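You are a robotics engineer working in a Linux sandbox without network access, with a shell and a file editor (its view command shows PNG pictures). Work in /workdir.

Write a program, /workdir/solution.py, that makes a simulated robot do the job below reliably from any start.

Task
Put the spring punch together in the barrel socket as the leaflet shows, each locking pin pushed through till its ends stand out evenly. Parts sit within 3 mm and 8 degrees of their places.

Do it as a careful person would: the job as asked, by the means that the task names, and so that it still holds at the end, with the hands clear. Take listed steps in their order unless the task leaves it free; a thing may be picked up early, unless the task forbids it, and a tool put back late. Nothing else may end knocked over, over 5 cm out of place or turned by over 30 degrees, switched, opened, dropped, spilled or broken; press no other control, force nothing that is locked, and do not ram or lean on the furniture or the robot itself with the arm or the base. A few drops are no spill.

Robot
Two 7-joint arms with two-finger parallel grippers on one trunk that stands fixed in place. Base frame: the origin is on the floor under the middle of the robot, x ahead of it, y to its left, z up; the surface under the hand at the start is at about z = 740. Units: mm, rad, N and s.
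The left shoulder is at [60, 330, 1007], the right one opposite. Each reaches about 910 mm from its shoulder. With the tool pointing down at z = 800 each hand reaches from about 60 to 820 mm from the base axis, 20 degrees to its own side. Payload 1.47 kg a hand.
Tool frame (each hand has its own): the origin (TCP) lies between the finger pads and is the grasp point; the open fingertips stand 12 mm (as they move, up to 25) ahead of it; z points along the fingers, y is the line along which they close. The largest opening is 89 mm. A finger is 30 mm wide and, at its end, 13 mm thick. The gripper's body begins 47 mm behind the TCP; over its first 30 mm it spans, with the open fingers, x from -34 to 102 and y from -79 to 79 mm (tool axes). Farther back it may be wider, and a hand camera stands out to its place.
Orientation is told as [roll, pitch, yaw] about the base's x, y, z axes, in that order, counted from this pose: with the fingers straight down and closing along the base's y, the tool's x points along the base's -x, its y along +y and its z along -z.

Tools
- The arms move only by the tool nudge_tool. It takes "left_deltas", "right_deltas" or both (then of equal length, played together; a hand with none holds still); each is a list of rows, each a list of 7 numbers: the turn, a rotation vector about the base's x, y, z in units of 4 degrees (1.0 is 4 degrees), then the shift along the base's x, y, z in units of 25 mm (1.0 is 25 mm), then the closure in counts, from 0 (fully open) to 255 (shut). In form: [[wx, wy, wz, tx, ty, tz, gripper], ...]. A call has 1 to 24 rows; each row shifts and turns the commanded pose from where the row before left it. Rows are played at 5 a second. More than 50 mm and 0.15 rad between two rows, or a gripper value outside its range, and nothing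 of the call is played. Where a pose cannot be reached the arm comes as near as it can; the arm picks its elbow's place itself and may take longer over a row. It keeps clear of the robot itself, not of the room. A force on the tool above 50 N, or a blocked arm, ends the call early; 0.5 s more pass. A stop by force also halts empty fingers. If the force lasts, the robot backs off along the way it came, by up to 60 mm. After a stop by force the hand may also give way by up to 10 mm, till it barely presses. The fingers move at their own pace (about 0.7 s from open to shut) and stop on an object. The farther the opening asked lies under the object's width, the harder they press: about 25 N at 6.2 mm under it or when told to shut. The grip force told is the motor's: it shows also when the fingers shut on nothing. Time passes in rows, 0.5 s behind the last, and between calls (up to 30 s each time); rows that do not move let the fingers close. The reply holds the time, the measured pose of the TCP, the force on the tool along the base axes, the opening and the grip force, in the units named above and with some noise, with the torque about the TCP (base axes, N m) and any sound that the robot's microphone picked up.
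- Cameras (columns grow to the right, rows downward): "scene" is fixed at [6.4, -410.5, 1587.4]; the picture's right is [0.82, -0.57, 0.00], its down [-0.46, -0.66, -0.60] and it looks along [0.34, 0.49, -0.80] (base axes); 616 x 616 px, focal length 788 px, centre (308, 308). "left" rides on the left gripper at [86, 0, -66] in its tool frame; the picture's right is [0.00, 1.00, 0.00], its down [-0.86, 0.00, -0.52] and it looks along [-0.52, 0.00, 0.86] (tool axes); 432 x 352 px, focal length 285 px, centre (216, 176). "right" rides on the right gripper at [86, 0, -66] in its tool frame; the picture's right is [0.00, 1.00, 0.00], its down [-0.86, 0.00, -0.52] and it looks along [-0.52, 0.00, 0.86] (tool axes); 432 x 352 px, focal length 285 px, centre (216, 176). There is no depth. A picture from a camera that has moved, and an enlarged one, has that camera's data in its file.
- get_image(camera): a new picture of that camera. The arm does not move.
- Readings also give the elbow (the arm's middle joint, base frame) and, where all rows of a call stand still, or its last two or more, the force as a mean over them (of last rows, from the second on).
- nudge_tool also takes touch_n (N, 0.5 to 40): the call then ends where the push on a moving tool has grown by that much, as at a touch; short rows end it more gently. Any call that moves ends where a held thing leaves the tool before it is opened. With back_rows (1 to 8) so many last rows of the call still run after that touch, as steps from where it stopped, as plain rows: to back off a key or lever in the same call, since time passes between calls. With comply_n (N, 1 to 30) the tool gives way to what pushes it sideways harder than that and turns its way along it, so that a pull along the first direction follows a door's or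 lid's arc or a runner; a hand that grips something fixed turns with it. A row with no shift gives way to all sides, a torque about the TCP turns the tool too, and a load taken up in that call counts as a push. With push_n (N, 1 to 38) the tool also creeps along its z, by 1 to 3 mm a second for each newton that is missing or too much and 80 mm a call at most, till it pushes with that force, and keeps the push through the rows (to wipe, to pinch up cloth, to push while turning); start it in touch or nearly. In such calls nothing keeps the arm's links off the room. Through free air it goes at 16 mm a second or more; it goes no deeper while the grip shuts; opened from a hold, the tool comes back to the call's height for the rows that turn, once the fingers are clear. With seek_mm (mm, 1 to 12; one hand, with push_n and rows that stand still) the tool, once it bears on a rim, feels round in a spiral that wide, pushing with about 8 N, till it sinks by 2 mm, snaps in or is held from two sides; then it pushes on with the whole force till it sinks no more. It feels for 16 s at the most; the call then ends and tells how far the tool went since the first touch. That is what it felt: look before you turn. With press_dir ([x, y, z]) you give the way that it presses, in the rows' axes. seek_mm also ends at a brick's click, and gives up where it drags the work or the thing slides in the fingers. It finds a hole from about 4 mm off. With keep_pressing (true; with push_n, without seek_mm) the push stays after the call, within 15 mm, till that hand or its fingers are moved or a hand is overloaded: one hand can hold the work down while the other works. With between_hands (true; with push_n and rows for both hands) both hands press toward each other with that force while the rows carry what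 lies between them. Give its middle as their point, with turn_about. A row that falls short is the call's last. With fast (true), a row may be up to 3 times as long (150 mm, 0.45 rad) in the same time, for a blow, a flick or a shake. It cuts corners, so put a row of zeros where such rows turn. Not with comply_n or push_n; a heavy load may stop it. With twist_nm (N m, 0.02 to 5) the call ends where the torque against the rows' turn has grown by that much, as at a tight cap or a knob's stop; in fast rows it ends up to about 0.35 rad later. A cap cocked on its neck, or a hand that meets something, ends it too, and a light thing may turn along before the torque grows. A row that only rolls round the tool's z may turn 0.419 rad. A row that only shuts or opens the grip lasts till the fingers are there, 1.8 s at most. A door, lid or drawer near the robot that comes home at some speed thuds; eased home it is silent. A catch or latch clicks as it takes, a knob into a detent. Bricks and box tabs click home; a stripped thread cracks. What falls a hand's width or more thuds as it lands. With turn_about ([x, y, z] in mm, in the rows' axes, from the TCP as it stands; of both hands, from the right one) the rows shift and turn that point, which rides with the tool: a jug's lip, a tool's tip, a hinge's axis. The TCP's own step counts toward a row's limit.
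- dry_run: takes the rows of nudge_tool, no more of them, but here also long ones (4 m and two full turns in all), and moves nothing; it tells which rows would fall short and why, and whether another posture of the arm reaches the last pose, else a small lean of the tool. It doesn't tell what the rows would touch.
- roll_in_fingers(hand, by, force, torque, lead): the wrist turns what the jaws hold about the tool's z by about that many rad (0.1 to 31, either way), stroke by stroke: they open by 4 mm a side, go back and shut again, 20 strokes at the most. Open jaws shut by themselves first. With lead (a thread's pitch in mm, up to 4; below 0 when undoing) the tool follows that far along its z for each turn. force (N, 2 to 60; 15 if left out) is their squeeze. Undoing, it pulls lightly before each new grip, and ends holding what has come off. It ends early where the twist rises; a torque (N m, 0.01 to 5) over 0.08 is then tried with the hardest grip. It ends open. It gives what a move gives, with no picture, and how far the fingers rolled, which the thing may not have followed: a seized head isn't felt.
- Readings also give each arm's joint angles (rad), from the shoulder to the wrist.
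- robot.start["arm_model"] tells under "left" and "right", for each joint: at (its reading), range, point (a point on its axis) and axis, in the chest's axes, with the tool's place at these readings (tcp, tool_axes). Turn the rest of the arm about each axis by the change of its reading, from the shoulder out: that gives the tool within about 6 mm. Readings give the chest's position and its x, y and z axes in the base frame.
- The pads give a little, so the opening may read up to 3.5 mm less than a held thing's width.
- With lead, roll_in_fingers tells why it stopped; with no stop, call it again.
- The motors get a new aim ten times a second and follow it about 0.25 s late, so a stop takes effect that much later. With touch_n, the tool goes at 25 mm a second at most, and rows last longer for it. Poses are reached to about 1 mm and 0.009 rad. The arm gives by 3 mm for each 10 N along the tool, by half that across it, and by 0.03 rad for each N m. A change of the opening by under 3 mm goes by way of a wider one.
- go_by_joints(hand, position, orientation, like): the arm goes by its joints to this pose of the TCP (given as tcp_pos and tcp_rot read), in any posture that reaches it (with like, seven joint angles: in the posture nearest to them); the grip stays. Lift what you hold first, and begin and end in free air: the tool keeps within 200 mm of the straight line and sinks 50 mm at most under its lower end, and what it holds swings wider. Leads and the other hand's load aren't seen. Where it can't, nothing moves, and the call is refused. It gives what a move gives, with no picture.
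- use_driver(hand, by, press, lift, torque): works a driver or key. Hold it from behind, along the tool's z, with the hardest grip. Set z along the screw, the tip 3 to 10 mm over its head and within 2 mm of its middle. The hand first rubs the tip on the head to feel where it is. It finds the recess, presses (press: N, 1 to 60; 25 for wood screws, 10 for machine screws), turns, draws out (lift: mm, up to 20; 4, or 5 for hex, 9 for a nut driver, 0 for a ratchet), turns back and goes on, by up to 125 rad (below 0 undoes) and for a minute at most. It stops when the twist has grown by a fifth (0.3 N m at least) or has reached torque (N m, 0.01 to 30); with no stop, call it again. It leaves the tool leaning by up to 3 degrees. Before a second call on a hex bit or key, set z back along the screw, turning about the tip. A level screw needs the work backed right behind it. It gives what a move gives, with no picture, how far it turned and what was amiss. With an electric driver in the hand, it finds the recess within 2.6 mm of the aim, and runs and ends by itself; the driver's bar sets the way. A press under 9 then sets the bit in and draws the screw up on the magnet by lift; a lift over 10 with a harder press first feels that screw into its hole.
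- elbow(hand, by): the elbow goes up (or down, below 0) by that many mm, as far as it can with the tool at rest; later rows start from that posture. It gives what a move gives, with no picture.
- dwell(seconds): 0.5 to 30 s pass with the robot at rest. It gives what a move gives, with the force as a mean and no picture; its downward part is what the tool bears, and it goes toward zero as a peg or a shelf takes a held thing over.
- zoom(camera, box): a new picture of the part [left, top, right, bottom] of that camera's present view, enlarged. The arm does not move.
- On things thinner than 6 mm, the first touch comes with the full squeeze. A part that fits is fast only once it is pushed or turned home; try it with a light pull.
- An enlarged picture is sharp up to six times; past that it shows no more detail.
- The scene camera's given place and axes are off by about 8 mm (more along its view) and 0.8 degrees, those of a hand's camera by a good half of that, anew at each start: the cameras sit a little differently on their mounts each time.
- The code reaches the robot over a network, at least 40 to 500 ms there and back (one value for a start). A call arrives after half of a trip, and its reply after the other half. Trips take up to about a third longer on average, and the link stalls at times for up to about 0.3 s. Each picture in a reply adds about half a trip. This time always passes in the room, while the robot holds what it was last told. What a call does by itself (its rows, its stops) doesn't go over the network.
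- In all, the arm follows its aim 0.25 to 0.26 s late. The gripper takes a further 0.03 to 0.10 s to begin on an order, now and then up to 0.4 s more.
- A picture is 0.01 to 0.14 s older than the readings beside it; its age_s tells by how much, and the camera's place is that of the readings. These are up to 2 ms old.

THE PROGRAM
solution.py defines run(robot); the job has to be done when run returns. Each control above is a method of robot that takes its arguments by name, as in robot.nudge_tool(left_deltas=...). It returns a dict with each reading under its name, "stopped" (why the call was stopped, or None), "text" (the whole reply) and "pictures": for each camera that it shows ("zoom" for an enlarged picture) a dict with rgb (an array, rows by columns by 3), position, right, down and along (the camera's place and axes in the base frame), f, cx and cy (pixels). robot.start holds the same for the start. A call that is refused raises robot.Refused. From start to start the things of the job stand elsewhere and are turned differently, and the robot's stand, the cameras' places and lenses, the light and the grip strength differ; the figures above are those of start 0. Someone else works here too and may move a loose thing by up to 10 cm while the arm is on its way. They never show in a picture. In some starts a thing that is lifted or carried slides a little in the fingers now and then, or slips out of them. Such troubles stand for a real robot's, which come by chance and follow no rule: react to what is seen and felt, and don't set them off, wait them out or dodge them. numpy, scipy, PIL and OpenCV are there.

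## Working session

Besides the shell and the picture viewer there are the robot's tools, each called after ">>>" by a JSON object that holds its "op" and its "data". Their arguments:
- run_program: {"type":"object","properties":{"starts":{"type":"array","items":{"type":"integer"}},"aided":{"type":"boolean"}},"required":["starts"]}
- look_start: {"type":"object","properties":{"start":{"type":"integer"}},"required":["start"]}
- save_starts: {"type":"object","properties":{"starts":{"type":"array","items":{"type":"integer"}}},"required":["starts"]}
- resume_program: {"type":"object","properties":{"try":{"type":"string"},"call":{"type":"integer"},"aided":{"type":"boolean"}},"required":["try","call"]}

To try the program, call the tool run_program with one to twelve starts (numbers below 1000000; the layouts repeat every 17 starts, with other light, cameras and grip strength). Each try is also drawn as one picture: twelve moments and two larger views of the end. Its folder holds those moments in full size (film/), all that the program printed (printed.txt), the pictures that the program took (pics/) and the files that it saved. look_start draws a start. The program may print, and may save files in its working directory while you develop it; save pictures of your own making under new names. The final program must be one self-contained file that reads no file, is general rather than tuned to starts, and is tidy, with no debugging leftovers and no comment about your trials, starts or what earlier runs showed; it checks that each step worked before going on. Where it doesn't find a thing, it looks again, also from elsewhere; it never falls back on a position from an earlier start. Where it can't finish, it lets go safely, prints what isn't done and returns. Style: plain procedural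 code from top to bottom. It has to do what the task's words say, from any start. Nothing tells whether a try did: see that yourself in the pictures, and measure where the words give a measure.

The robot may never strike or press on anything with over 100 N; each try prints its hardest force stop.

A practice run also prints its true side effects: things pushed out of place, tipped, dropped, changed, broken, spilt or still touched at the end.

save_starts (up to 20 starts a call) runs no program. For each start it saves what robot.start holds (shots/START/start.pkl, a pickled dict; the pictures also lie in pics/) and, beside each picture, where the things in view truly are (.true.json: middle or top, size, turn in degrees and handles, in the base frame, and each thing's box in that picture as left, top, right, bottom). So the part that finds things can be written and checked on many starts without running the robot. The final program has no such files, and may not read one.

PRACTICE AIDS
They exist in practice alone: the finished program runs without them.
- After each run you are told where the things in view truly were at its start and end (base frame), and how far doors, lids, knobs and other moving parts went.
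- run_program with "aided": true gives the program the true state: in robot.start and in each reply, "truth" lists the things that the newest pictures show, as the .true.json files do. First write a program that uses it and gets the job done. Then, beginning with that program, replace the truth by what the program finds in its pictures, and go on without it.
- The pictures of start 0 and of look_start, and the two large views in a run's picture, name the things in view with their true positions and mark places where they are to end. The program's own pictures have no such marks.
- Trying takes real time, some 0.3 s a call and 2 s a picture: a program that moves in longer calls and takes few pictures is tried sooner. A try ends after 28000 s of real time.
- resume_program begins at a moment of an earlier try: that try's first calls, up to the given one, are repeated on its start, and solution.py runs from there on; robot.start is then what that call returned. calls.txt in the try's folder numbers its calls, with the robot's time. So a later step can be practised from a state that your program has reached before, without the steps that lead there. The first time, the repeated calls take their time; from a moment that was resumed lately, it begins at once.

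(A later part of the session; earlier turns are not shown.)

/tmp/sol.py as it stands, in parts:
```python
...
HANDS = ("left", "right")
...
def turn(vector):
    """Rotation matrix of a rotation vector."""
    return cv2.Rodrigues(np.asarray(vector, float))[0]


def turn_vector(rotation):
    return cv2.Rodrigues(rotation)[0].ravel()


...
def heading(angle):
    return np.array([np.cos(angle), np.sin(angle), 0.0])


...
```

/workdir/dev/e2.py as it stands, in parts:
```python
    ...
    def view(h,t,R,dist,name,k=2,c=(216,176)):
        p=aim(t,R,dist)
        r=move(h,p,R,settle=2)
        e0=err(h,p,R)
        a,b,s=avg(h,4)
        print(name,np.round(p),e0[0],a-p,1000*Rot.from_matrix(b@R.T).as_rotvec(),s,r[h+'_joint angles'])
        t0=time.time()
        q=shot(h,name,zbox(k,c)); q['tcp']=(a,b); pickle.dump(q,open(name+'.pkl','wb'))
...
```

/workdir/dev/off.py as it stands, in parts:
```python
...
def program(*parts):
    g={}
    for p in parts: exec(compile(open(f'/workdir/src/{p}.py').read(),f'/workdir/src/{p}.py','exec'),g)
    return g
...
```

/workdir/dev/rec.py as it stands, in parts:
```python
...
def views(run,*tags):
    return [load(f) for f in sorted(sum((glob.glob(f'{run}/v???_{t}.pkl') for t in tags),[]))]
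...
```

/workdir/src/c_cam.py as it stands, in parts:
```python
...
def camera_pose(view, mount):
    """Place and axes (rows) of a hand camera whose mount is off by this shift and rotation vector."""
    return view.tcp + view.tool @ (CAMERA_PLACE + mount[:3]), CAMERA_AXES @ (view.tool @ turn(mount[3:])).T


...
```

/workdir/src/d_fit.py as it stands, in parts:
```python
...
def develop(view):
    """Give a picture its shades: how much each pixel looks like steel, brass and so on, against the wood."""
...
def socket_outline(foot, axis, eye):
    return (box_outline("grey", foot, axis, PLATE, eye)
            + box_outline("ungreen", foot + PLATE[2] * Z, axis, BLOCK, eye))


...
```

```bash
cd /workdir; cat src/d_fit.py src/z_truth.py src/x_exp.py; cat mk.sh py dev/rec.py dev/off.py dev/show.py; cat /tmp/t3.py
```

```text
# ---------------------------------------------------------------- what the pixels are made of

def ramp(values, low, high):
    return np.clip((values - low) / (high - low), 0, 1)


def develop(view):
    """Give a picture its shades: how much each pixel looks like steel, brass and so on, against the wood."""
    red, green, blue = np.moveaxis(np.log(view.rgb.astype(np.float32) + 10), 2, 0)
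    tones = np.dstack([(red + green + blue) / 3, blue - red, green - (red + blue) / 2])
    lit = cv2.blur(tones, (5, 5))[::4, ::4].reshape(-1, 3)
    lit = lit[lit[:, 0] >= np.percentile(lit[:, 0], 30)]
    wood = np.median(lit[lit[:, 1] <= np.percentile(lit[:, 1], 25)], axis=0)
    for _ in range(3):
        wood = np.median(lit[np.abs(lit[:, 1] - wood[1]) < 0.08], axis=0)
    light, blue, green = np.moveaxis(tones - wood, 2, 0)
    grey = ramp(blue, 0.03, 0.38)
    view.shades = {"grey": grey, "steel": grey * ramp(light, -0.7, -0.1), "black": grey * ramp(light, 0.1, -0.4),
                   "paper": grey * ramp(light, 0.2, 0.6), "brass": ramp(blue, -0.1, -0.5),
                   "pine": ramp(blue, 0.0, -0.12), "green": grey * ramp(green, -0.04, 0.08),
                   "ungreen": ramp(green, 0.1, -0.06), "dim": -light, "light": light, "blue": blue}
    view.hidden = np.zeros(light.shape, np.float32)
    for finger in np.split(finger_points(view.opening), 2):
        hide(view, view.tcp + finger @ view.tool.T)
    return view


def hide(view, points):
    """Leave out of account what lies behind the hull of these points."""
    points = points[(points - view.place) @ view.axes[2] > 15]
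    if len(points) > 2:
        cv2.fillConvexPoly(view.hidden, cv2.convexHull(project(view, points).astype(np.int32)), 1.0)


def sample(picture, pixels, outside=0.0):
    pixels = (pixels - 0.5).astype(np.float32)
    return cv2.remap(picture, pixels[..., 0], pixels[..., 1], cv2.INTER_LINEAR,
                     borderMode=cv2.BORDER_CONSTANT, borderValue=outside)


# ---------------------------------------------------------------- outlines
# An outline is a list of edges: the shade that lies inside, points, and the ways out of the shape there.

def ring_edge(shade, centre, axis, radius, count=32):
    """A circle; with a radius below 0 the shade lies outside it."""
    angles = np.arange(count) * 2 * np.pi / count
    out = np.column_stack([np.cos(angles), np.sin(angles)]) @ axes_along(axis)[:, :2].T
    return shade, centre + radius * out, out, np.cross(axis, out)


def line_edge(shade, start, end, out, count=12):
    points = start + (end - start) * ((np.arange(count)[:, None] + 1) / (count + 1))
    return shade, points, np.tile(out, (count, 1)), np.tile(unit(end - start), (count, 1))


def box_outline(shade, foot, axis, size, eye):
    """The silhouette of a level box with this middle of its foot: each side shows its lower or upper edge."""
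    edges = []
    for out, depth, width in ((axis, *size[:2]), (np.cross(Z, axis), size[1], size[0])):
        for way in (out, -out):
            middle = foot + way * depth / 2
            middle = middle + size[2] * Z * ((eye - middle) @ way < 0)
            edges.append(line_edge(shade, middle - np.cross(Z, way) * width / 2, middle + np.cross(Z, way) * width / 2, way))
    return edges


def socket_outline(foot, axis, eye):
    return (box_outline("grey", foot, axis, PLATE, eye)
            + box_outline("ungreen", foot + PLATE[2] * Z, axis, BLOCK, eye))


# ---------------------------------------------------------------- fitting outlines to pictures

def trace(outline, view):
    """The outline in the picture: its pixels, the ways out there, and the pixels that a mm takes."""
    points, out, along = (np.vstack([edge[column] for edge in outline]) for column in (1, 2, 3))
    pixels = project(view, points)
    normals = unit(project(view, points + 0.1 * along) - pixels)[:, ::-1] * [1, -1]
    normals *= np.sign(np.sum((project(view, points + 0.1 * out) - pixels) * normals, axis=1, keepdims=True))
    return pixels, normals, view.focal / np.maximum((points - view.place) @ view.axes[2], 10)


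def cross_sections(outline, view, offsets):
    """The shades at these offsets in mm across the outline, and whether each of its points is in sight."""
    pixels, normals, scale = trace(outline, view)
    places = pixels[:, None] + normals[:, None] * (scale[:, None] * offsets)[..., None]
    cuts = np.cumsum([len(edge[1]) for edge in outline])[:-1]
    shades = np.vstack([sample(view.shades[edge[0]], piece) for edge, piece in zip(outline, np.split(places, cuts))])
    return shades, sample(view.hidden, places, 1.0) < 0.01, pixels, normals / scale[:, None]


def fit(model, views, guess, spread, reaches):
    """The values, within about their spread of the guess, at which the model's outline lies on the edges.

    model(values, view) gives the outline; reaches tell how far from it, in mm, each round looks."""
    spread = np.asarray(spread, float)
    moves = np.diag(spread)[spread > 0]
    offsets = np.linspace(-1.5, 1.5, 49)
    known = np.zeros(len(moves))
    for reach in reaches:
        values = guess + known @ moves
        edges, slopes = [], []
        for view in views:
            shades, clear, pixels, across = cross_sections(model(values, view), view, offsets * reach)
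            blur = max(2.0, 0.8 * np.linalg.norm(across, axis=1).mean() / (reach / 16))
            steps = -ndimage.gaussian_filter1d(shades, blur, axis=1, order=1, mode="nearest") * blur * 2.5
            edges.append(np.maximum(steps, 0) * ndimage.minimum_filter1d(clear, 2 * int(blur) + 3, axis=1))
            slopes.append(np.column_stack([np.sum((project(view, np.vstack([edge[1] for edge in model(
                values + 1e-3 * move, view)])) - pixels) * across, axis=1) * 1e3 / reach for move in moves]))
        edges, slopes = np.vstack(edges), np.vstack(slopes)
        step = np.zeros(len(moves))
        if reach > 2.5:
            trials = np.random.default_rng(0).normal(size=(1500, len(moves)))
            trials *= np.minimum(1, 0.6 / (np.abs(slopes).max(axis=0) + 1e-9)) * np.linspace(0, 1, 1500)[:, None]
            index = np.clip(np.round(trials @ slopes.T * 16 + 24), 0, 48).astype(int)
            support = edges[np.arange(len(edges)), index].sum(axis=1)
            step = trials[np.argmax(support * (1 - 0.01 * np.sum((known + trials) ** 2, axis=1)))]
        for window in (0.3, 0.2, 0.2, 0.15):
            near = edges ** 2 * np.exp(-0.5 * ((offsets - (slopes @ step)[:, None]) / window) ** 2)
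            strength = near.sum(axis=1) + 1e-9
            weight = np.sqrt(np.minimum(strength, 2)) * TRUST
            step = np.linalg.solve(slopes.T @ (slopes * weight[:, None]) + np.eye(len(moves)),
                                   slopes.T @ (weight * (near @ offsets) / strength) - known)
        known = known + step
    model(guess + known @ moves, views[0])
    return guess + known @ moves


TRUST = 3.0
PLATE, BLOCK = (116.6, 60, 8), (50.8, 46, 22)


# ================================================================ DEV: truth stand-ins and picture records
import pickle, time, traceback
np.set_printoptions(precision=1, suppress=True, linewidth=200)
NAMES = {"drilled barrel": "barrel", "return spring": "return spring", "pointed plunger": "plunger",
         "locking pin": "pin", "outer spring": "outer spring", "brass collar": "collar"}
DEV = Record(n=0, truth=[], calls=0)


class Spy:
    def __init__(self, robot):
        self.r, self.start, self.Refused = robot, robot.start, robot.Refused
    def __getattr__(self, name):
        def call(**kw):
            r = getattr(self.r, name)(**kw)
            DEV.calls += 1
            if r.get("truth") is not None: DEV.truth = r["truth"]
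            if r.get("stopped") and "as much as was asked" not in r["stopped"]: print("   STOP", DEV.calls, r["stopped"][:110])
            for l in r["text"].split("\n"):
                if any(w in l.lower() for w in ("sound", "heard", "thud", "click", "short")): print("   NOTE", DEV.calls, l[:200])
            return r
        return call


def keep(tag, view, **more):
    DEV.n += 1
    d = dict(vars(view)); d["rgb"] = cv2.imencode(".png", view.rgb, [cv2.IMWRITE_PNG_COMPRESSION, 1])[1]
    d.update(tag=tag, truth=DEV.truth, held=cell.held[view.hand] and dict(vars(cell.held[view.hand])), call=DEV.calls,
             focal0=cell.focal[view.hand], socket=getattr(cell, "socket", None), **more)
    pickle.dump(d, open("v%03d_%s.pkl" % (DEV.n, tag.replace(" ", "")), "wb"))
    return view


def true_part(t):
    kind = NAMES[t["name"]]
    yaw, tilt = np.radians([t["yaw"], t["tilt"]])
    axis = heading(yaw) if kind == "pin" else heading(yaw - np.pi / 2) * np.sin(tilt) + Z * np.cos(tilt)
    if kind == "collar" and t["tilt"] > 8: axis = heading(np.radians(-68)) * np.sin(tilt) + Z * np.cos(tilt)
    return Record(kind=kind, middle=np.array(t["centre"], float), axis=axis, bore=None, yaw=yaw, tilt=t["tilt"])
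DEV.tiltdir = 0


def true_near(kind, middle, within=15):
    c = [true_part(t) for t in DEV.truth if NAMES.get(t["name"]) == kind]
    c = sorted(c, key=lambda p: np.linalg.norm(p.middle - middle))
    return c[0] if c and np.linalg.norm(c[0].middle - middle) < within else None


def survey():
    seen = {}
    for hand in HANDS:
        park(hand)
    for hand in HANDS:
        set_opening(hand, 89)
        for x, y in ((430, 330), (560, 150), (330, 130), (450, -30)):
            axes = tool_axes(SIDE[hand] * np.pi / 2, CAMERA_LEAN)
            travel(hand, viewpoint(np.array([x, SIDE[hand] * y, cell.bench]), axes, 420), axes)
            keep("survey", take_view(hand))
            for t in DEV.truth: seen[t["name"], tuple(t["centre"])] = t
            if True:
                for box_ in ([0, 0, 216, 176], [216, 0, 432, 176], [108, 132, 324, 308]):
                    v = Record(hand=hand, opening=89); v.tcp, v.tool = pose_now(hand)
                    p = cell.robot.zoom(camera=hand, box=box_)["pictures"]["zoom"]
                    v.rgb, v.focal, v.centre = p["rgb"], p["f"], np.array([p["cx"], p["cy"]])
                    keep("tile", v)
        park(hand)
    cell.loose = []
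    for t in seen.values():
        c = np.array(t["centre"], float); R = turn(np.radians(t["yaw"]) * Z)
        if abs(c[1]) > 480: continue
        if t["name"] in NAMES:
            p = true_part(t)
            if not any(np.linalg.norm(p.middle - q.middle) < 3 for q in cell.loose + cell.fitted) and not (cell.fitted and np.linalg.norm((p.middle - cell.socket)[:2]) < 6): cell.loose.append(p)
        elif t["name"] == "pin rest":
            cell.fixtures["rest"] = [box([*c[:2], 744], R, (64, 84, 8)), box([*c[:2], 752], R, (18, 72, 24))]
            cell.socket = np.array([c[0] - 9.7, c[1] + 150.4, 740]); cell.line = np.pi / 2
            cell.fixtures["socket"] = [box(cell.socket + 4 * Z, np.eye(3), (60, 117, 8)), box(cell.socket + 15 * Z, np.eye(3), (46, 51, 30))] + [rod(cell.socket + s * 43 * Y, cell.socket + s * 43 * Y + 14 * Z, 7) for s in (1, -1)]
        elif t["name"] == "plunger stand":
            cell.fixtures["stand"] = [box([*c[:2], 750], R, (176, 64, 20)), box(c + R[:, 0] * 60, R, (56, 64, 50))]
        elif t["name"] == "leaflet":
            n = R[:, 1]; foot = np.array([*c[:2], 740]) - n * 96; up = unit(n * 134 + Z * 265)
            cell.fixtures["leaflet"] = [box(foot + up * 150 + 5 * np.cross(up, R[:, 0]), np.column_stack([R[:, 0], np.cross(up, R[:, 0]), up]), (420, 10, 300))]
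    print("survey:", [(p.kind, p.middle.tolist()) for p in cell.loose], list(cell.fixtures))


def calibrate(hand):
    park(OTHER[hand])
    target = cell.socket + 15 * Z
    for yaw, pitch, dist in ((0, 0, 200), (1.57, 0.3, 170), (1.57, 0, 260), (3.14, 0, 200), (3.14, 0.5, 170), (4.71, 0, 200), (0.8, -0.2, 200)):
        axes = tool_axes(SIDE[hand] * yaw, pitch)
        for extra in (0, 40, 80, 130):
            place = viewpoint(target, axes, dist + extra)
            if room_at(hand, place, axes, obstacles()) > 15 and gap(place + finger_points(89) @ axes.T, obstacles()) > 15:
                try:
                    travel(hand, place, axes)
                    keep("cal", take_view(hand, target, 170))
                except Setback as e: print("cal", e)
                break


def sight(hand, part):
    keep("sight_" + part.kind, take_view(hand, top_of(part) if part.kind in ("barrel", "plunger") and part.axis[2] > .7 else part.middle, 100))
    p = true_near(part.kind, part.middle)
    if p is None: return False
    part.middle, part.axis = p.middle, p.axis
    return True


def check_hold(hand, lifted=True):
    kind = cell.held[hand].kind
    now = in_room(hand)
    keep(("hold_" if lifted else "gripped_") + kind, take_view(hand, top_of(now) - 12 * now.axis if kind in DRILLED else now.middle, 75))
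    p = true_near(kind, now.middle, 40)
    if p is None: raise Setback("not in the hand")
    t = in_tool(p, *pose_now(hand))
    print("  hold", kind, lifted, "believed", cell.held[hand].middle, cell.held[hand].axis * 57.3, "true", t.middle, "tilt", p.tilt, "yaw", round(np.degrees(p.yaw - yaw_and_tilt(pose_now(hand)[1])[0])) % 360, "w", cell.reading[hand + "_grip_width"], "call", DEV.calls)
    if cell.held[hand].bore is not None: cell.held[hand].bore = heading(p.yaw) @ pose_now(hand)[1]
    if np.linalg.norm(t.middle - cell.held[hand].middle) > 1.5:
        print("   SLID", t.middle - cell.held[hand].middle)
        cell.held[hand].middle = t.middle * [1, 0, 1]


def sight_mouth(hand, kind):
    keep("mouth_" + kind, take_view(hand, on_axis(MEETS[kind] - SIZE[kind][1] / 2 + (44 if kind == "plunger" else 0)), 80))
    return cell.socket


def sight_hole(hand, number):
    keep("hole%d" % number, take_view(hand, on_axis(PIN_LEVELS[number] + 10), 70))
    return on_axis(PIN_LEVELS[number])


def look_from(hand, target, yaw, pitch, dist, width, tag):
    axes = tool_axes(yaw, pitch)
    for extra in (0, 25, 50, 80):
        place = viewpoint(target, axes, dist + extra)
        if room_at(hand, place, axes, obstacles()) > 12 and gap(place + finger_points(cell.reading[hand + "_grip_width"]) @ axes.T, obstacles()) > 12:
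            try:
                travel(hand, place, axes)
            except Setback as e:
                print("look", e); return
            return keep(tag, take_view(hand, target, width))


def check_fitted(hand, part):
    set_opening(hand, 60)
    keep("fitted_" + part.kind, take_view(hand, on_axis(SEATED[part.kind] + SIZE[part.kind][1] / 2), 110))
    if part.kind in ("barrel", "return spring"):
        look_from(hand, on_axis(80), SIDE[hand] * 1.57, CAMERA_LEAN, 150, 60, "bore_" + part.kind)
    p = true_near(part.kind, part.middle, 100)
    print("  fitted", part.kind, p and (p.middle - part.middle, p.tilt), "call", DEV.calls)
    if p is None or np.linalg.norm(p.middle - part.middle) > 6: raise Setback("not fitted")


def find_bore(hand, part):
    target = top_of(part) - 12 * Z
    yaw0 = yaw_and_tilt(cell.aim[hand][1])[0]
    for yaw in (yaw0, yaw0 + 1.57 * (1 if joints_now(hand)[6] * SIDE[hand] < 0 else -1)):
        look_from(hand, target, yaw, -0.2, 160, 70, "azimuth_" + part.kind)
    p = true_near(part.kind, part.middle)
    print("  azimuth", part.kind, round(np.degrees(p.yaw)))
    part.bore = heading(p.yaw)


def pin_excess(hand, pin, number):
    set_opening(hand, 60)
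    for yaw in (0, 3.14):
        look_from(hand, pin.middle, yaw, 0, 200, 80, "even%d" % number)
    p = true_near("pin", pin.middle, 25)
    print("  pin", p and (p.middle - pin.middle, round(np.degrees(p.yaw))), "call", DEV.calls)
    if p is None: raise Setback("pin lost")
    return (p.middle - pin.middle) @ heading(cell.line)


def pin_note(hand, pin, tag):
    keep("pin" + tag, take_view(hand, pin.middle, 90))
    p = true_near("pin", pin.middle, 40)
    print("  pin", tag, p and ((p.middle - pin.middle) @ pin.axis, round(np.degrees(p.yaw))), "call", DEV.calls)


def run(robot):
    begin(Spy(robot))
    survey()
    for hand in HANDS:
        calibrate(hand)
        park(hand)
    for step, arg in ((lambda a: make_room(), "room"), (fit_upright, "barrel"), (fit_upright, "return spring"), (fit_upright, "plunger"), (fit_pin, 0),
                      (fit_upright, "outer spring"), (fit_upright, "collar"), (fit_pin, 1)):
        done = len(cell.fitted)
        for attempt in range(4):
            print("==", arg, "t", cell.reading["time_s"], "call", DEV.calls)
            try:
                step(arg)
                break
            except Setback as e:
                print("SETBACK", e, "call", DEV.calls)
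                if len(cell.fitted) > done: break
                for hand in HANDS:
                    if cell.held[hand] is not None and cell.reading[hand + "_grip_width"] > 3 and "left the tool" not in str(e):
                        print("still holding"); return
                    cell.held[hand] = None
                    if cell.aim[hand][0][2] < 940:
                        set_opening(hand, 45)
                        keep("after", take_view(hand))
                        slide(hand, cell.aim[hand][0] + 60 * Z)
                survey()
        else:
            break
    for hand in HANDS: park(hand)
    print("end t", cell.reading["time_s"])



def run(robot):
    begin(Spy(robot))
    survey()
    target = cell.socket + 15 * Z
    for hand in HANDS:
        park(OTHER[hand])
        for yaw, pitch, roll, dist in ((0, 0, 0, 200), (1.57, 0.3, 0, 170), (1.57, 0, 0, 260), (3.14, 0, 0, 200), (3.14, 0.5, 0, 170), (4.71, 0, 0, 200), (3.14, 0.5, 0, 170), (1.57, 0.3, 0.8, 200), (1.57, 0.3, -0.8, 200),
                                       (1.57, 0.3, 0, 170), (0.8, -0.2, 0, 200), (0, 0, 0, 200)):
            axes = tool_axes(SIDE[hand] * yaw, pitch, roll)
            for extra in (0, 40, 80, 130):
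                place = viewpoint(target, axes, dist + extra)
                if room_at(hand, place, axes, obstacles()) > 15 and gap(place + finger_points(89) @ axes.T, obstacles()) > 15:
                    try:
                        travel(hand, place, axes)
                    except Setback as e:
                        print("cal", e); break
                    log = [{k: v for k, v in cell.reading.items() if k.startswith(hand) or k == "time_s"}]
                    keep("t0", take_view(hand, target, 170))
                    for k in range(8):
                        cell.reading = robot.dwell(seconds=0.5)
                        log.append({k: v for k, v in cell.reading.items() if k.startswith(hand) or k == "time_s"})
                    keep("t1", take_view(hand, target, 170), log=log, fk=[arm_chain(hand, np.array(r[hand + "_joint angles"]))[2:] for r in log])
                    break
    r = robot.zoom(camera="left", box=[0, 0, 216, 176])
    print(list(r), list(r["pictures"]["zoom"]), r["text"])
    r = robot.get_image(camera="left")
    print(list(r), r["text"])
#!/bin/bash
out=$1; shift; : > $out.tmp
for p in "$@"; do cat /workdir/src/$p.py >> $out.tmp; done; mv $out.tmp $out
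#!/bin/bash
OMP_NUM_THREADS=1 OPENBLAS_NUM_THREADS=1 PYTHONPATH=$PYTHONPATH:/workdir/dev timeout ${T:-560} python3 "$@"
"""offline access to recorded views"""
import pickle,glob,cv2,numpy as np,subprocess,os,sys
from types import SimpleNamespace as Record
np.set_printoptions(precision=2,suppress=True,linewidth=200)
def load(f):
    d=pickle.load(open(f,'rb')); d['rgb']=cv2.imdecode(d['rgb'],1); d['file']=f
    return Record(**d)
def views(run,*tags):
    return [load(f) for f in sorted(sum((glob.glob(f'{run}/v???_{t}.pkl') for t in tags),[]))]
RUNS=sorted(glob.glob('/workdir/runs/017_start*')+glob.glob('/workdir/runs/018_start*'))
"""load the program's parts offline"""
import sys; sys.path.insert(0,'/workdir/dev')
from rec import *
def program(*parts):
    g={}
    for p in parts: exec(compile(open(f'/workdir/src/{p}.py').read(),f'/workdir/src/{p}.py','exec'),g)
    return g
from PIL import Image, ImageDraw
def overlay(g,view,outlines,scale=1,gamma=0.8,text=''):
    im=cv2.resize(((view.rgb/255.)**gamma*255).astype(np.uint8),None,fx=scale,fy=scale,interpolation=cv2.INTER_CUBIC)
    for o,col in zip(outlines,[(255,0,0),(0,255,0),(0,255,255),(255,0,255),(255,255,0)]*9):
        for e in o:
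            for p in g['project'](view,e[1]):
                if np.all(np.abs(p)<3000): cv2.circle(im,(int(p[0]*scale*16-8),int(p[1]*scale*16-8)),14,col,-1,cv2.LINE_AA,4)
    cv2.putText(im,text or view.file[-38:-4],(3,12),0,0.4,(255,255,0),1)
    return im
def sheet(ims,cols,out='/tmp/a.png'):
    h=max(i.shape[0] for i in ims); w=max(i.shape[1] for i in ims)
    W=np.zeros((h*((len(ims)+cols-1)//cols),w*cols,3),np.uint8)
    for k,i in enumerate(ims): W[k//cols*h:k//cols*h+i.shape[0],k%cols*w:k%cols*w+i.shape[1]]=i
    Image.fromarray(W).save(out)
"""show.py out cols scale gamma pkl..."""
import sys,pickle,cv2,numpy as np
from PIL import Image, ImageDraw
out=sys.argv[1]; cols=int(sys.argv[2]); sc=float(sys.argv[3]); g=float(sys.argv[4]); fs=sys.argv[5:]
ims=[]
for f in fs:
    d=pickle.load(open(f,'rb')); im=d['rgb'] if d['rgb'].ndim==3 else cv2.imdecode(d['rgb'],1)
    im=((im/255.)**g*255).astype(np.uint8)
    i=Image.fromarray(im); i=i.resize((int(i.width*sc),int(i.height*sc)),Image.LANCZOS)
    ImageDraw.Draw(i).text((3,3),f.split('/')[-2][4:]+' '+f.split('/')[-1][:-4],fill=(255,255,0)); ims.append(i)
w=max(i.width for i in ims); h=max(i.height for i in ims)
W=Image.new('RGB',(w*cols,h*((len(ims)+cols-1)//cols)))
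for k,i in enumerate(ims): W.paste(i,((k%cols)*w,(k//cols)*h))
W.save(out); print(W.size)
from off import *
import time
g=program('a_head','b_motion','c_cam','d_fit'); globals().update({k:v for k,v in g.items() if k[0]!='_'})
ims=[];D=[]
for run in RUNS[::2]:
  for hand in HANDS:
    V=[v for v in views(run,'cal') if v.hand==hand]
    for v in V: v.place,v.axes=camera_pose(v,np.zeros(6)); develop(v); v.f0=v.focal
    s=np.round(V[0].socket)
    def model(x,view):
        view.place,view.axes=camera_pose(view,x[:6]); view.focal=view.f0*(1+x[16])
        g['PLATE']=x[10:13]; g['BLOCK']=x[13:16]
        return socket_outline(x[6:9],heading(x[9]),view.place)
    x0=np.array([0,0,0,0,0,0,*s,np.pi/2,116,60,8,50,46,22,0])
    x=fit(model,V,x0,[4,4,4,.01,.01,.01,3,3,0,.03,0,0,0,0,0,0,0],(12,8,5,3,1.5))
    x1=fit(model,V,x,[4,4,4,.01,.01,.01,3,3,0,.03,2,2,2,2,2,2,0.0],(1.5,1.5,1))
    x2=fit(model,V,x,[4,4,4,.01,.01,.01,3,3,0,.03,0,0,0,0,0,0,0.01],(1.5,1.5,1))
    res=[]
    for v in V:
        model(x1,v); m=lambda y,view: socket_outline(x1[6:9]+y[:3]@v.axes,heading(x1[9]+y[3]),view.place)
        res.append(fit(m,[v],np.zeros(4),[2,2,4,.03],(1.5,1)))
    res=np.array(res)
    print(run[-8:],hand[0],x[:3],x[3:6]*1e3,x[6:8]-s[:2],round(np.degrees(x[9]),2),'| f',round(x2[16]*1e3,1),x1[10:16],'res',np.sqrt((res**2).mean(0))*[1,1,1,1e3])
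    D.append(x1[10:16])
    ims.append(overlay(g,V[len(ims)%len(V)],[model(x,V[len(ims)%len(V)])]))
print(np.mean(D,0),np.std(D,0))
sheet(ims[:12],4)
```

```bash
cd /workdir; ls runs/019_start5 | head -80; cat runs/019_start5/printed.txt | tail -20; cat > /tmp/t4.py <<'EOF'
from off import *
g=program('a_head','b_motion','c_cam','d_fit'); globals().update({k:v for k,v in g.items() if k[0]!='_'})
for run in ('/workdir/runs/019_start5','/workdir/runs/019_start109'):
  for hand in HANDS:
    V0=[v for v in views(run,'t0') if v.hand==hand]; V1=[v for v in views(run,'t1') if v.hand==hand]
    for v in V0+V1: v.place,v.axes=camera_pose(v,np.zeros(6)); develop(v)
    for v in V1:
        v.tcp=np.mean([f[0] for f in v.fk[2:]],0)
        v.tool=turn(np.mean([turn_vector(f[1]@v.tool.T) for f in v.fk[2:]],0))@v.tool
    s=np.round(V0[0].socket)
    def model(x,view):
        view.place,view.axes=camera_pose(view,x[:6])
        return socket_outline(x[6:9],heading(x[9]),view.place)
    x0=np.array([0,0,0,0,0,0,*s,np.pi/2])
    x=fit(model,V1,x0,[4,4,4,.01,.01,.01,3,3,0,.03],(12,8,5,3,1.5))
    print(run[-8:],hand,x[:3],x[3:6]*1e3,x[6:8]-s[:2])
    for a,b in zip(V0,V1):
        r=[]
        for v in (a,b):
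            model(x,v); m=lambda y,view: socket_outline(x[6:9]+y[:3],heading(x[9]+y[3]),view.place)
            y=fit(m,[v],np.zeros(4),[2,2,0,.03],(3,1.5,1)); r.append(y[[0,1,3]]*[1,1,1e3])
        fk=np.array([f[0] for f in b.fk]); rep=np.array([l[hand+'_tcp_pos'] for l in b.log])
        print('  t0',r[0],'t1',r[1],'| fk0-fk',fk[0]-fk[2:].mean(0),'sd',fk[2:].std(0),'| rep-fk',rep[2:].mean(0)-fk[2:].mean(0))
EOF
./py /tmp/t4.py
```

```text
calls.txt
film
film.png
pics
printed.txt
solution.py
v001_survey.pkl
v002_survey.pkl
v003_survey.pkl
v004_survey.pkl
v005_survey.pkl
v006_survey.pkl
v007_survey.pkl
v008_survey.pkl
v009_t0.pkl
v010_t1.pkl
v011_t0.pkl
v012_t1.pkl
v013_t0.pkl
v014_t1.pkl
v015_t0.pkl
v016_t1.pkl
v017_t0.pkl
v018_t1.pkl
v019_t0.pkl
v020_t1.pkl
v021_t0.pkl
v022_t1.pkl
v023_t0.pkl
v024_t1.pkl
v025_t0.pkl
v026_t1.pkl
v027_t0.pkl
v028_t1.pkl
v029_t0.pkl
v030_t1.pkl
v031_t0.pkl
v032_t1.pkl
v033_t0.pkl
v034_t1.pkl
v035_t0.pkl
v036_t1.pkl
v037_t0.pkl
v038_t1.pkl
v039_t0.pkl
v040_t1.pkl
v041_t0.pkl
v042_t1.pkl
v043_t0.pkl
v044_t1.pkl
v045_t0.pkl
v046_t1.pkl
v047_t0.pkl
v048_t1.pkl
v049_t0.pkl
v050_t1.pkl
v051_t0.pkl
v052_t1.pkl
v053_t0.pkl
v054_t1.pkl
survey: [('barrel', [271.0, 49.0, 782.0]), ('return spring', [429.0, 77.0, 768.0]), ('plunger', [409.0, 22.0, 816.0]), ('pin', [260.0, -370.0, 743.0]), ('outer spring', [315.0, 20.0, 759.0]), ('collar', [295.0, -28.0, 744.0]), ('pin', [250.0, -91.0, 743.0])] ['robot', 'stand', 'leaflet', 'rest', 'socket']
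['stopped', 'text', '2.00 times; it has an f, cx and cy of its own', 'truth', 'pictures'] ['position', 'right', 'down', 'along', 'f', 'cx', 'cy', 'age_s', 'rgb'] 2.00 times; it has an f, cx and cy of its own
['stopped', 'text', 'taken', 'truth', 'pictures'] taken
9_start5 left [ 0.63 -5.32  2.91] [ 2.11  2.56 -0.73] [ 0.23 -0.1 ]
  t0 [ 0.76 -0.12  3.45] t1 [-0.27 -0.08 -0.98] | fk0-fk [ 1.46  1.03 -0.12] sd [0. 0. 0.] | rep-fk [ 0.17  1.7  -1.39]
  t0 [-0.13  0.2   0.19] t1 [-0.15  0.32  1.97] | fk0-fk [0. 0. 0.] sd [0. 0. 0.] | rep-fk [-0.14 -1.22 -0.06]
  t0 [-0.73  0.63  2.24] t1 [-0.03  0.08 -0.03] | fk0-fk [-0.28  0.52 -0.7 ] sd [0. 0. 0.] | rep-fk [-0.33  0.88 -0.15]
  t0 [-0.55  0.37  1.32] t1 [ 0.04 -0.16  1.26] | fk0-fk [-0.88  0.18 -0.64] sd [0. 0. 0.] | rep-fk [-0.44  0.38 -0.8 ]
  t0 [0.27 0.23 1.64] t1 [0.12 1.08 1.49] | fk0-fk [ 0.37 -0.26  0.82] sd [0. 0. 0.] | rep-fk [-1.04 -1.43  0.04]
  t0 [-0.66 -1.4   1.34] t1 [-0.27 -1.08 -0.12] | fk0-fk [-0.21 -0.17 -0.  ] sd [0. 0. 0.] | rep-fk [-0.31  0.25 -1.03]
  t0 [-0.25  0.3   1.82] t1 [ 0.23 -0.49 -0.14] | fk0-fk [-0.41  1.08 -0.82] sd [0. 0. 0.] | rep-fk [-0.82  0.81 -1.87]
  t0 [-1.01 -0.08  0.01] t1 [-1.17 -0.21 -1.84] | fk0-fk [-0.45  0.16 -0.57] sd [0. 0. 0.] | rep-fk [ 1.3  -0.81 -0.62]
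  t0 [ 1.03  0.07 -1.48] t1 [ 1.27 -0.04 -1.38] | fk0-fk [-0.04  0.27 -0.09] sd [0. 0. 0.] | rep-fk [-0.62  0.89 -0.43]
  t0 [0.04 0.6  0.53] t1 [-0.02 -0.07 -0.52] | fk0-fk [-0.02  0.43 -0.21] sd [0. 0. 0.] | rep-fk [ 0.13 -0.36 -0.5 ]
  t0 [ 0.58  0.42 -2.59] t1 [ 0.09  0.34 -2.99] | fk0-fk [ 0.16 -0.28  0.63] sd [0. 0. 0.] | rep-fk [-1.24  0.11 -0.18]
  t0 [-0.11 -0.24  1.01] t1 [0.37 0.17 1.32] | fk0-fk [-1.   -0.33  0.57] sd [0.2  0.36 0.38] | rep-fk [-0.47 -1.46 -0.55]
9_start5 right [ 6.82 -1.42 -7.34] [-1.27 -1.82  1.06] [ 0.08 -0.16]
  t0 [ 0.25 -0.33 -1.09] t1 [ 0.87  0.02 -0.32] | fk0-fk [-0.25 -0.23 -0.43] sd [0. 0. 0.] | rep-fk [ 0.17 -0.21 -0.64]
  t0 [0.05 0.67 1.51] t1 [ 0.3   0.57 -0.2 ] | fk0-fk [-0.01  0.05  0.01] sd [0. 0. 0.] | rep-fk [-1.08  1.28 -1.39]
  t0 [0.67 0.4  0.29] t1 [ 0.04 -0.06 -1.68] | fk0-fk [0.22 0.82 0.74] sd [0. 0. 0.] | rep-fk [-0.1   0.86 -0.85]
  t0 [-0.58  0.09 -0.92] t1 [-0.25 -0.35 -0.76] | fk0-fk [-0.12  0.19  0.  ] sd [0. 0. 0.] | rep-fk [ 0.6   0.31 -1.16]
  t0 [0.1  0.46 1.09] t1 [-0.13  0.08  0.57] | fk0-fk [0.1  0.04 0.59] sd [0. 0. 0.] | rep-fk [-0.19 -0.53 -0.69]
  t0 [ 0.06  1.32 -0.29] t1 [-0.15 -0.08  1.22] | fk0-fk [0.31 1.26 0.59] sd [0.04 0.11 0.  ] | rep-fk [-0.19  1.16 -1.6 ]
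  t0 [-0.05  0.3   1.32] t1 [0.09 0.01 0.46] | fk0-fk [-0.24  0.32  0.  ] sd [0. 0. 0.] | rep-fk [-0.72  0.01 -0.73]
  t0 [-0.87  0.05 -4.38] t1 [-1.08  0.53  0.85] | fk0-fk [ 0.06 -0.02 -0.57] sd [0. 0. 0.] | rep-fk [-0.23 -0.55 -0.67]
  t0 [-0.67 -0.02 -0.9 ] t1 [-0.45 -0.01 -0.01] | fk0-fk [ 0.13  0.27 -0.13] sd [0. 0. 0.] | rep-fk [ 0.61 -0.22 -0.74]
  t0 [ 1.04 -0.29  2.88] t1 [1.02 0.16 3.31] | fk0-fk [-0.23 -0.61 -0.06] sd [0. 0. 0.] | rep-fk [-0.97 -0.56 -1.13]
  t0 [-0.34  0.25  0.8 ] t1 [-0.   -0.3   0.72] | fk0-fk [-0.41  0.47  0.01] sd [0. 0. 0.] | rep-fk [ 0.36  0.67 -0.18]
start109 left [ 0.97  0.96 -1.96] [-2.67 -0.98 -5.27] [-0.1  -0.24]
  t0 [0.8  0.   4.26] t1 [ 0.03 -0.33 -2.31] | fk0-fk [ 0.8   0.49 -0.01] sd [0. 0. 0.] | rep-fk [ 1.57  1.41 -1.43]
  t0 [-0.15  0.18  0.86] t1 [-0.29  0.04 -0.43] | fk0-fk [-0.22  0.34  0.58] sd [0. 0. 0.] | rep-fk [ 0.76 -0.29 -0.  ]
  t0 [ 0.6  -0.38  2.84] t1 [0.14 0.12 3.02] | fk0-fk [ 0.29 -0.48 -0.2 ] sd [0. 0. 0.] | rep-fk [-0.6  -0.04 -0.94]
  t0 [0.09 0.21 3.05] t1 [-0.74 -0.13 -0.63] | fk0-fk [0.9  0.4  0.32] sd [0. 0. 0.] | rep-fk [ 0.63  1.06 -0.99]
  t0 [ 0.32 -0.61  1.28] t1 [ 0.01  0.06 -0.78] | fk0-fk [-0.66 -0.49  0.07] sd [0. 0. 0.] | rep-fk [-0.17  1.23  0.22]
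  t0 [-0.3  -0.76  0.33] t1 [-0.06 -0.79 -0.6 ] | fk0-fk [-0.1  -0.07 -0.  ] sd [0. 0. 0.] | rep-fk [ 0.89  0.82 -0.46]
  t0 [ 0.46  0.28 -0.73] t1 [ 0.53  0.28 -0.4 ] | fk0-fk [0. 0. 0.] sd [0. 0. 0.] | rep-fk [-0.09 -0.21  0.32]
  t0 [ 1.26 -0.9  -4.03] t1 [ 0.95 -0.65 -3.13] | fk0-fk [ 0.01 -0.15  0.08] sd [0. 0. 0.] | rep-fk [-0.03  0.28 -0.31]
  t0 [0.43 0.09 0.65] t1 [-0.34 -0.11  0.67] | fk0-fk [ 0.92  0.13 -0.19] sd [0. 0. 0.] | rep-fk [-0.18  0.64 -0.82]
  t0 [ 1.24 -0.03 -0.83] t1 [ 0.82  0.81 -0.28] | fk0-fk [-0.26 -1.16  0.77] sd [0. 0. 0.] | rep-fk [ 0.04  0.39 -0.68]
  t0 [ 1.12 -0.63  0.42] t1 [-0.17  0.29  0.94] | fk0-fk [ 1.01 -0.41  0.75] sd [0. 0. 0.] | rep-fk [ 1.26 -0.81 -0.63]
start109 right [1.15 2.38 0.83] [1.34 3.21 4.89] [ 0.13 -0.07]
  t0 [ 0.57 -0.44 -1.03] t1 [ 0.36 -0.04 -0.34] | fk0-fk [ 0.6  -0.26 -0.28] sd [0. 0. 0.] | rep-fk [0.27 0.81 0.1 ]
  t0 [ 0.45 -0.28 -2.49] t1 [ 0.33  0.12 -0.84] | fk0-fk [ 0.16 -0.64 -0.69] sd [0. 0. 0.] | rep-fk [-0.17 -0.24 -1.22]
  t0 [-0.22  0.12 -2.98] t1 [ 0.13 -0.37 -0.3 ] | fk0-fk [-0.11  0.35 -0.41] sd [0. 0. 0.] | rep-fk [-0.46  0.58 -1.61]
  t0 [-1.06  0.43 -1.03] t1 [-0.37  0.22  0.88] | fk0-fk [-0.71  0.35 -0.1 ] sd [0. 0. 0.] | rep-fk [ 0.27 -0.83 -2.51]
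  t0 [ 0.09 -1.36 -2.48] t1 [-0.24 -0.41 -0.07] | fk0-fk [ 0.22 -0.96 -0.07] sd [0. 0. 0.] | rep-fk [ 0.89  0.4  -0.59]
  t0 [ 0.08  0.59 -0.31] t1 [-0.27 -0.11  1.01] | fk0-fk [0.5  0.74 0.16] sd [0. 0. 0.] | rep-fk [ 0.37  0.15 -0.49]
  t0 [ 0.1  -0.76 -1.1 ] t1 [0.36 0.47 0.23] | fk0-fk [-0.31 -1.03 -0.82] sd [0. 0. 0.] | rep-fk [ 0.49  0.   -0.63]
  t0 [-0.06  0.05  1.39] t1 [-0.25  0.34  0.42] | fk0-fk [ 0.39 -0.15  0.21] sd [0.22 0.09 0.11] | rep-fk [ 1.15 -0.18 -1.17]
  t0 [ 0.49 -0.63  5.72] t1 [ 0.97 -0.14  0.68] | fk0-fk [-0.55 -0.25 -0.41] sd [0. 0. 0.] | rep-fk [-0.19  0.36 -0.75]
  t0 [0.73 0.48 1.38] t1 [-0.29 -0.33  0.85] | fk0-fk [0.49 0.43 0.47] sd [0. 0. 0.] | rep-fk [ 0.95 -0.2  -0.43]
```

```bash
cd /workdir; ./py dev/show.py /tmp/a.png 4 1 0.8 runs/018_start108/v00?_survey.pkl runs/018_start108/v0[123]?_survey.pkl | head; ls runs/018_start108 | head -70 | tr '\n' ' '
```

```text
(1728, 704)
calls.txt film film.png pics printed.txt solution.py v001_survey.pkl v002_tile.pkl v003_tile.pkl v004_tile.pkl v005_survey.pkl v006_tile.pkl v007_tile.pkl v008_tile.pkl v009_survey.pkl v010_tile.pkl v011_tile.pkl v012_tile.pkl v013_survey.pkl v014_tile.pkl v015_tile.pkl v016_tile.pkl v017_survey.pkl v018_tile.pkl v019_tile.pkl v020_tile.pkl v021_survey.pkl v022_tile.pkl v023_tile.pkl v024_tile.pkl v025_survey.pkl v026_tile.pkl v027_tile.pkl v028_tile.pkl v029_survey.pkl v030_tile.pkl v031_tile.pkl v032_tile.pkl v033_cal.pkl v034_cal.pkl v035_cal.pkl v036_cal.pkl v037_cal.pkl v038_cal.pkl v039_cal.pkl v040_cal.pkl v041_cal.pkl v042_cal.pkl v043_cal.pkl v044_cal.pkl v045_cal.pkl v046_cal.pkl v047_sight_barrel.pkl v048_azimuth_barrel.pkl v049_azimuth_barrel.pkl v050_sight_barrel.pkl v051_gripped_barrel.pkl v052_hold_barrel.pkl v053_hold_barrel.pkl v054_sight_pin.pkl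 v055_sight_pin.pkl v056_gripped_pin.pkl v057_hold_pin.pkl v058_hold_pin.pkl v059_sight_barrel.pkl v060_sight_barrel.pkl v061_gripped_barrel.pkl v062_hold_barrel.pkl v063_hold_barrel.pkl v064_mouth_barrel.pkl 
```

View /tmp/a.png

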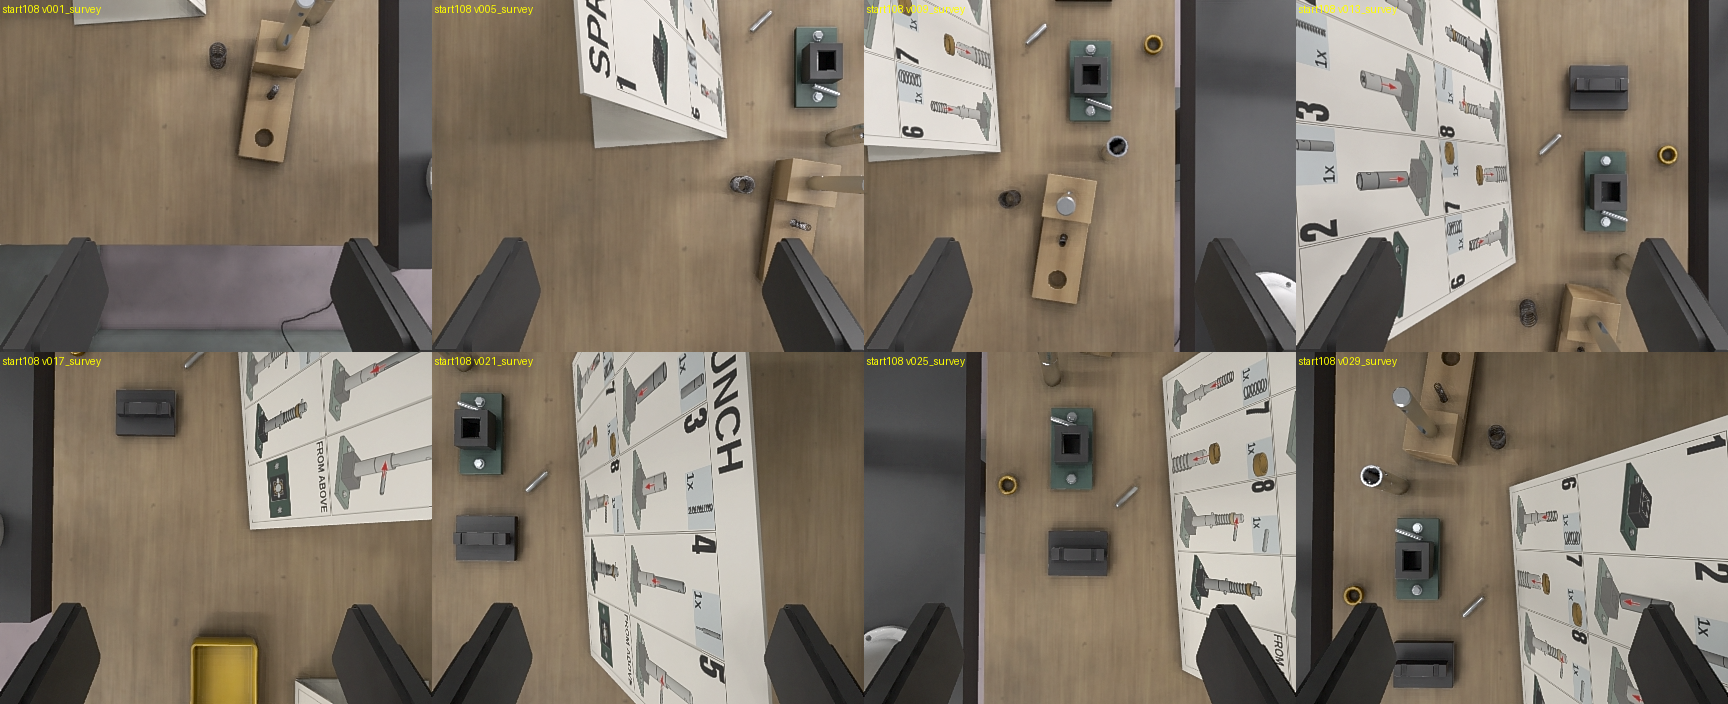

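```bash
cd /workdir; ./py dev/show.py /tmp/a.png 6 0.72 0.8 $(ls runs/018_start110/v*.pkl | grep -v -e survey -e tile -e _cal | head -36)
```

```text
(1866, 1518)
```

View /tmp/a.png

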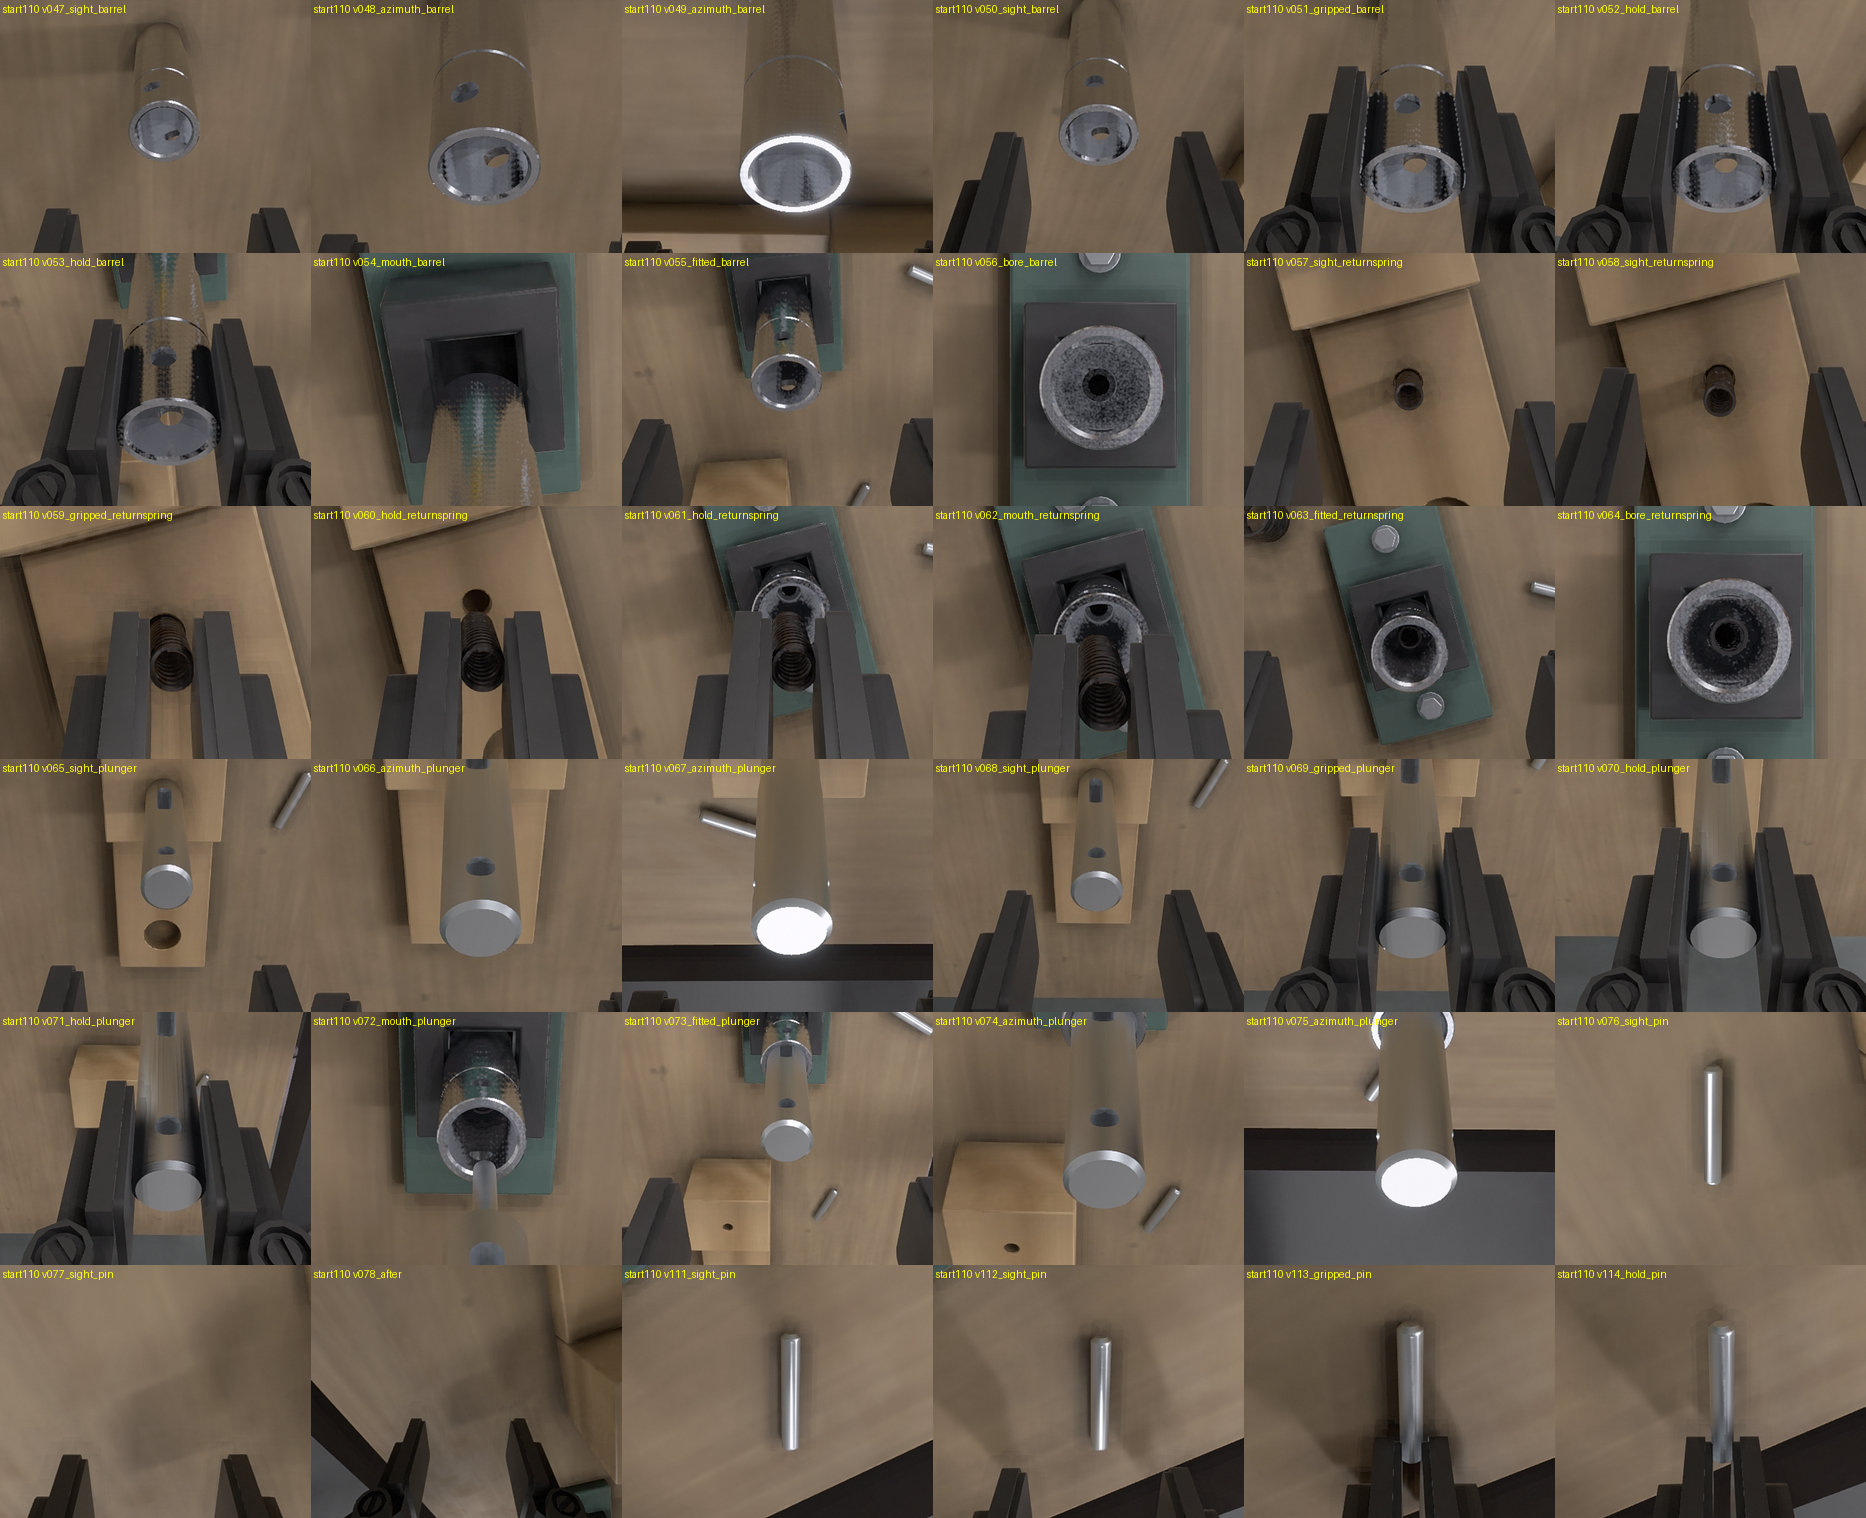

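```bash
cd /workdir; ./py dev/show.py /tmp/a.png 6 0.72 0.8 $(ls runs/018_start110/v*.pkl | grep -v -e survey -e tile -e _cal | tail -n +37 | head -36)
```

```text
(1866, 1012)
```

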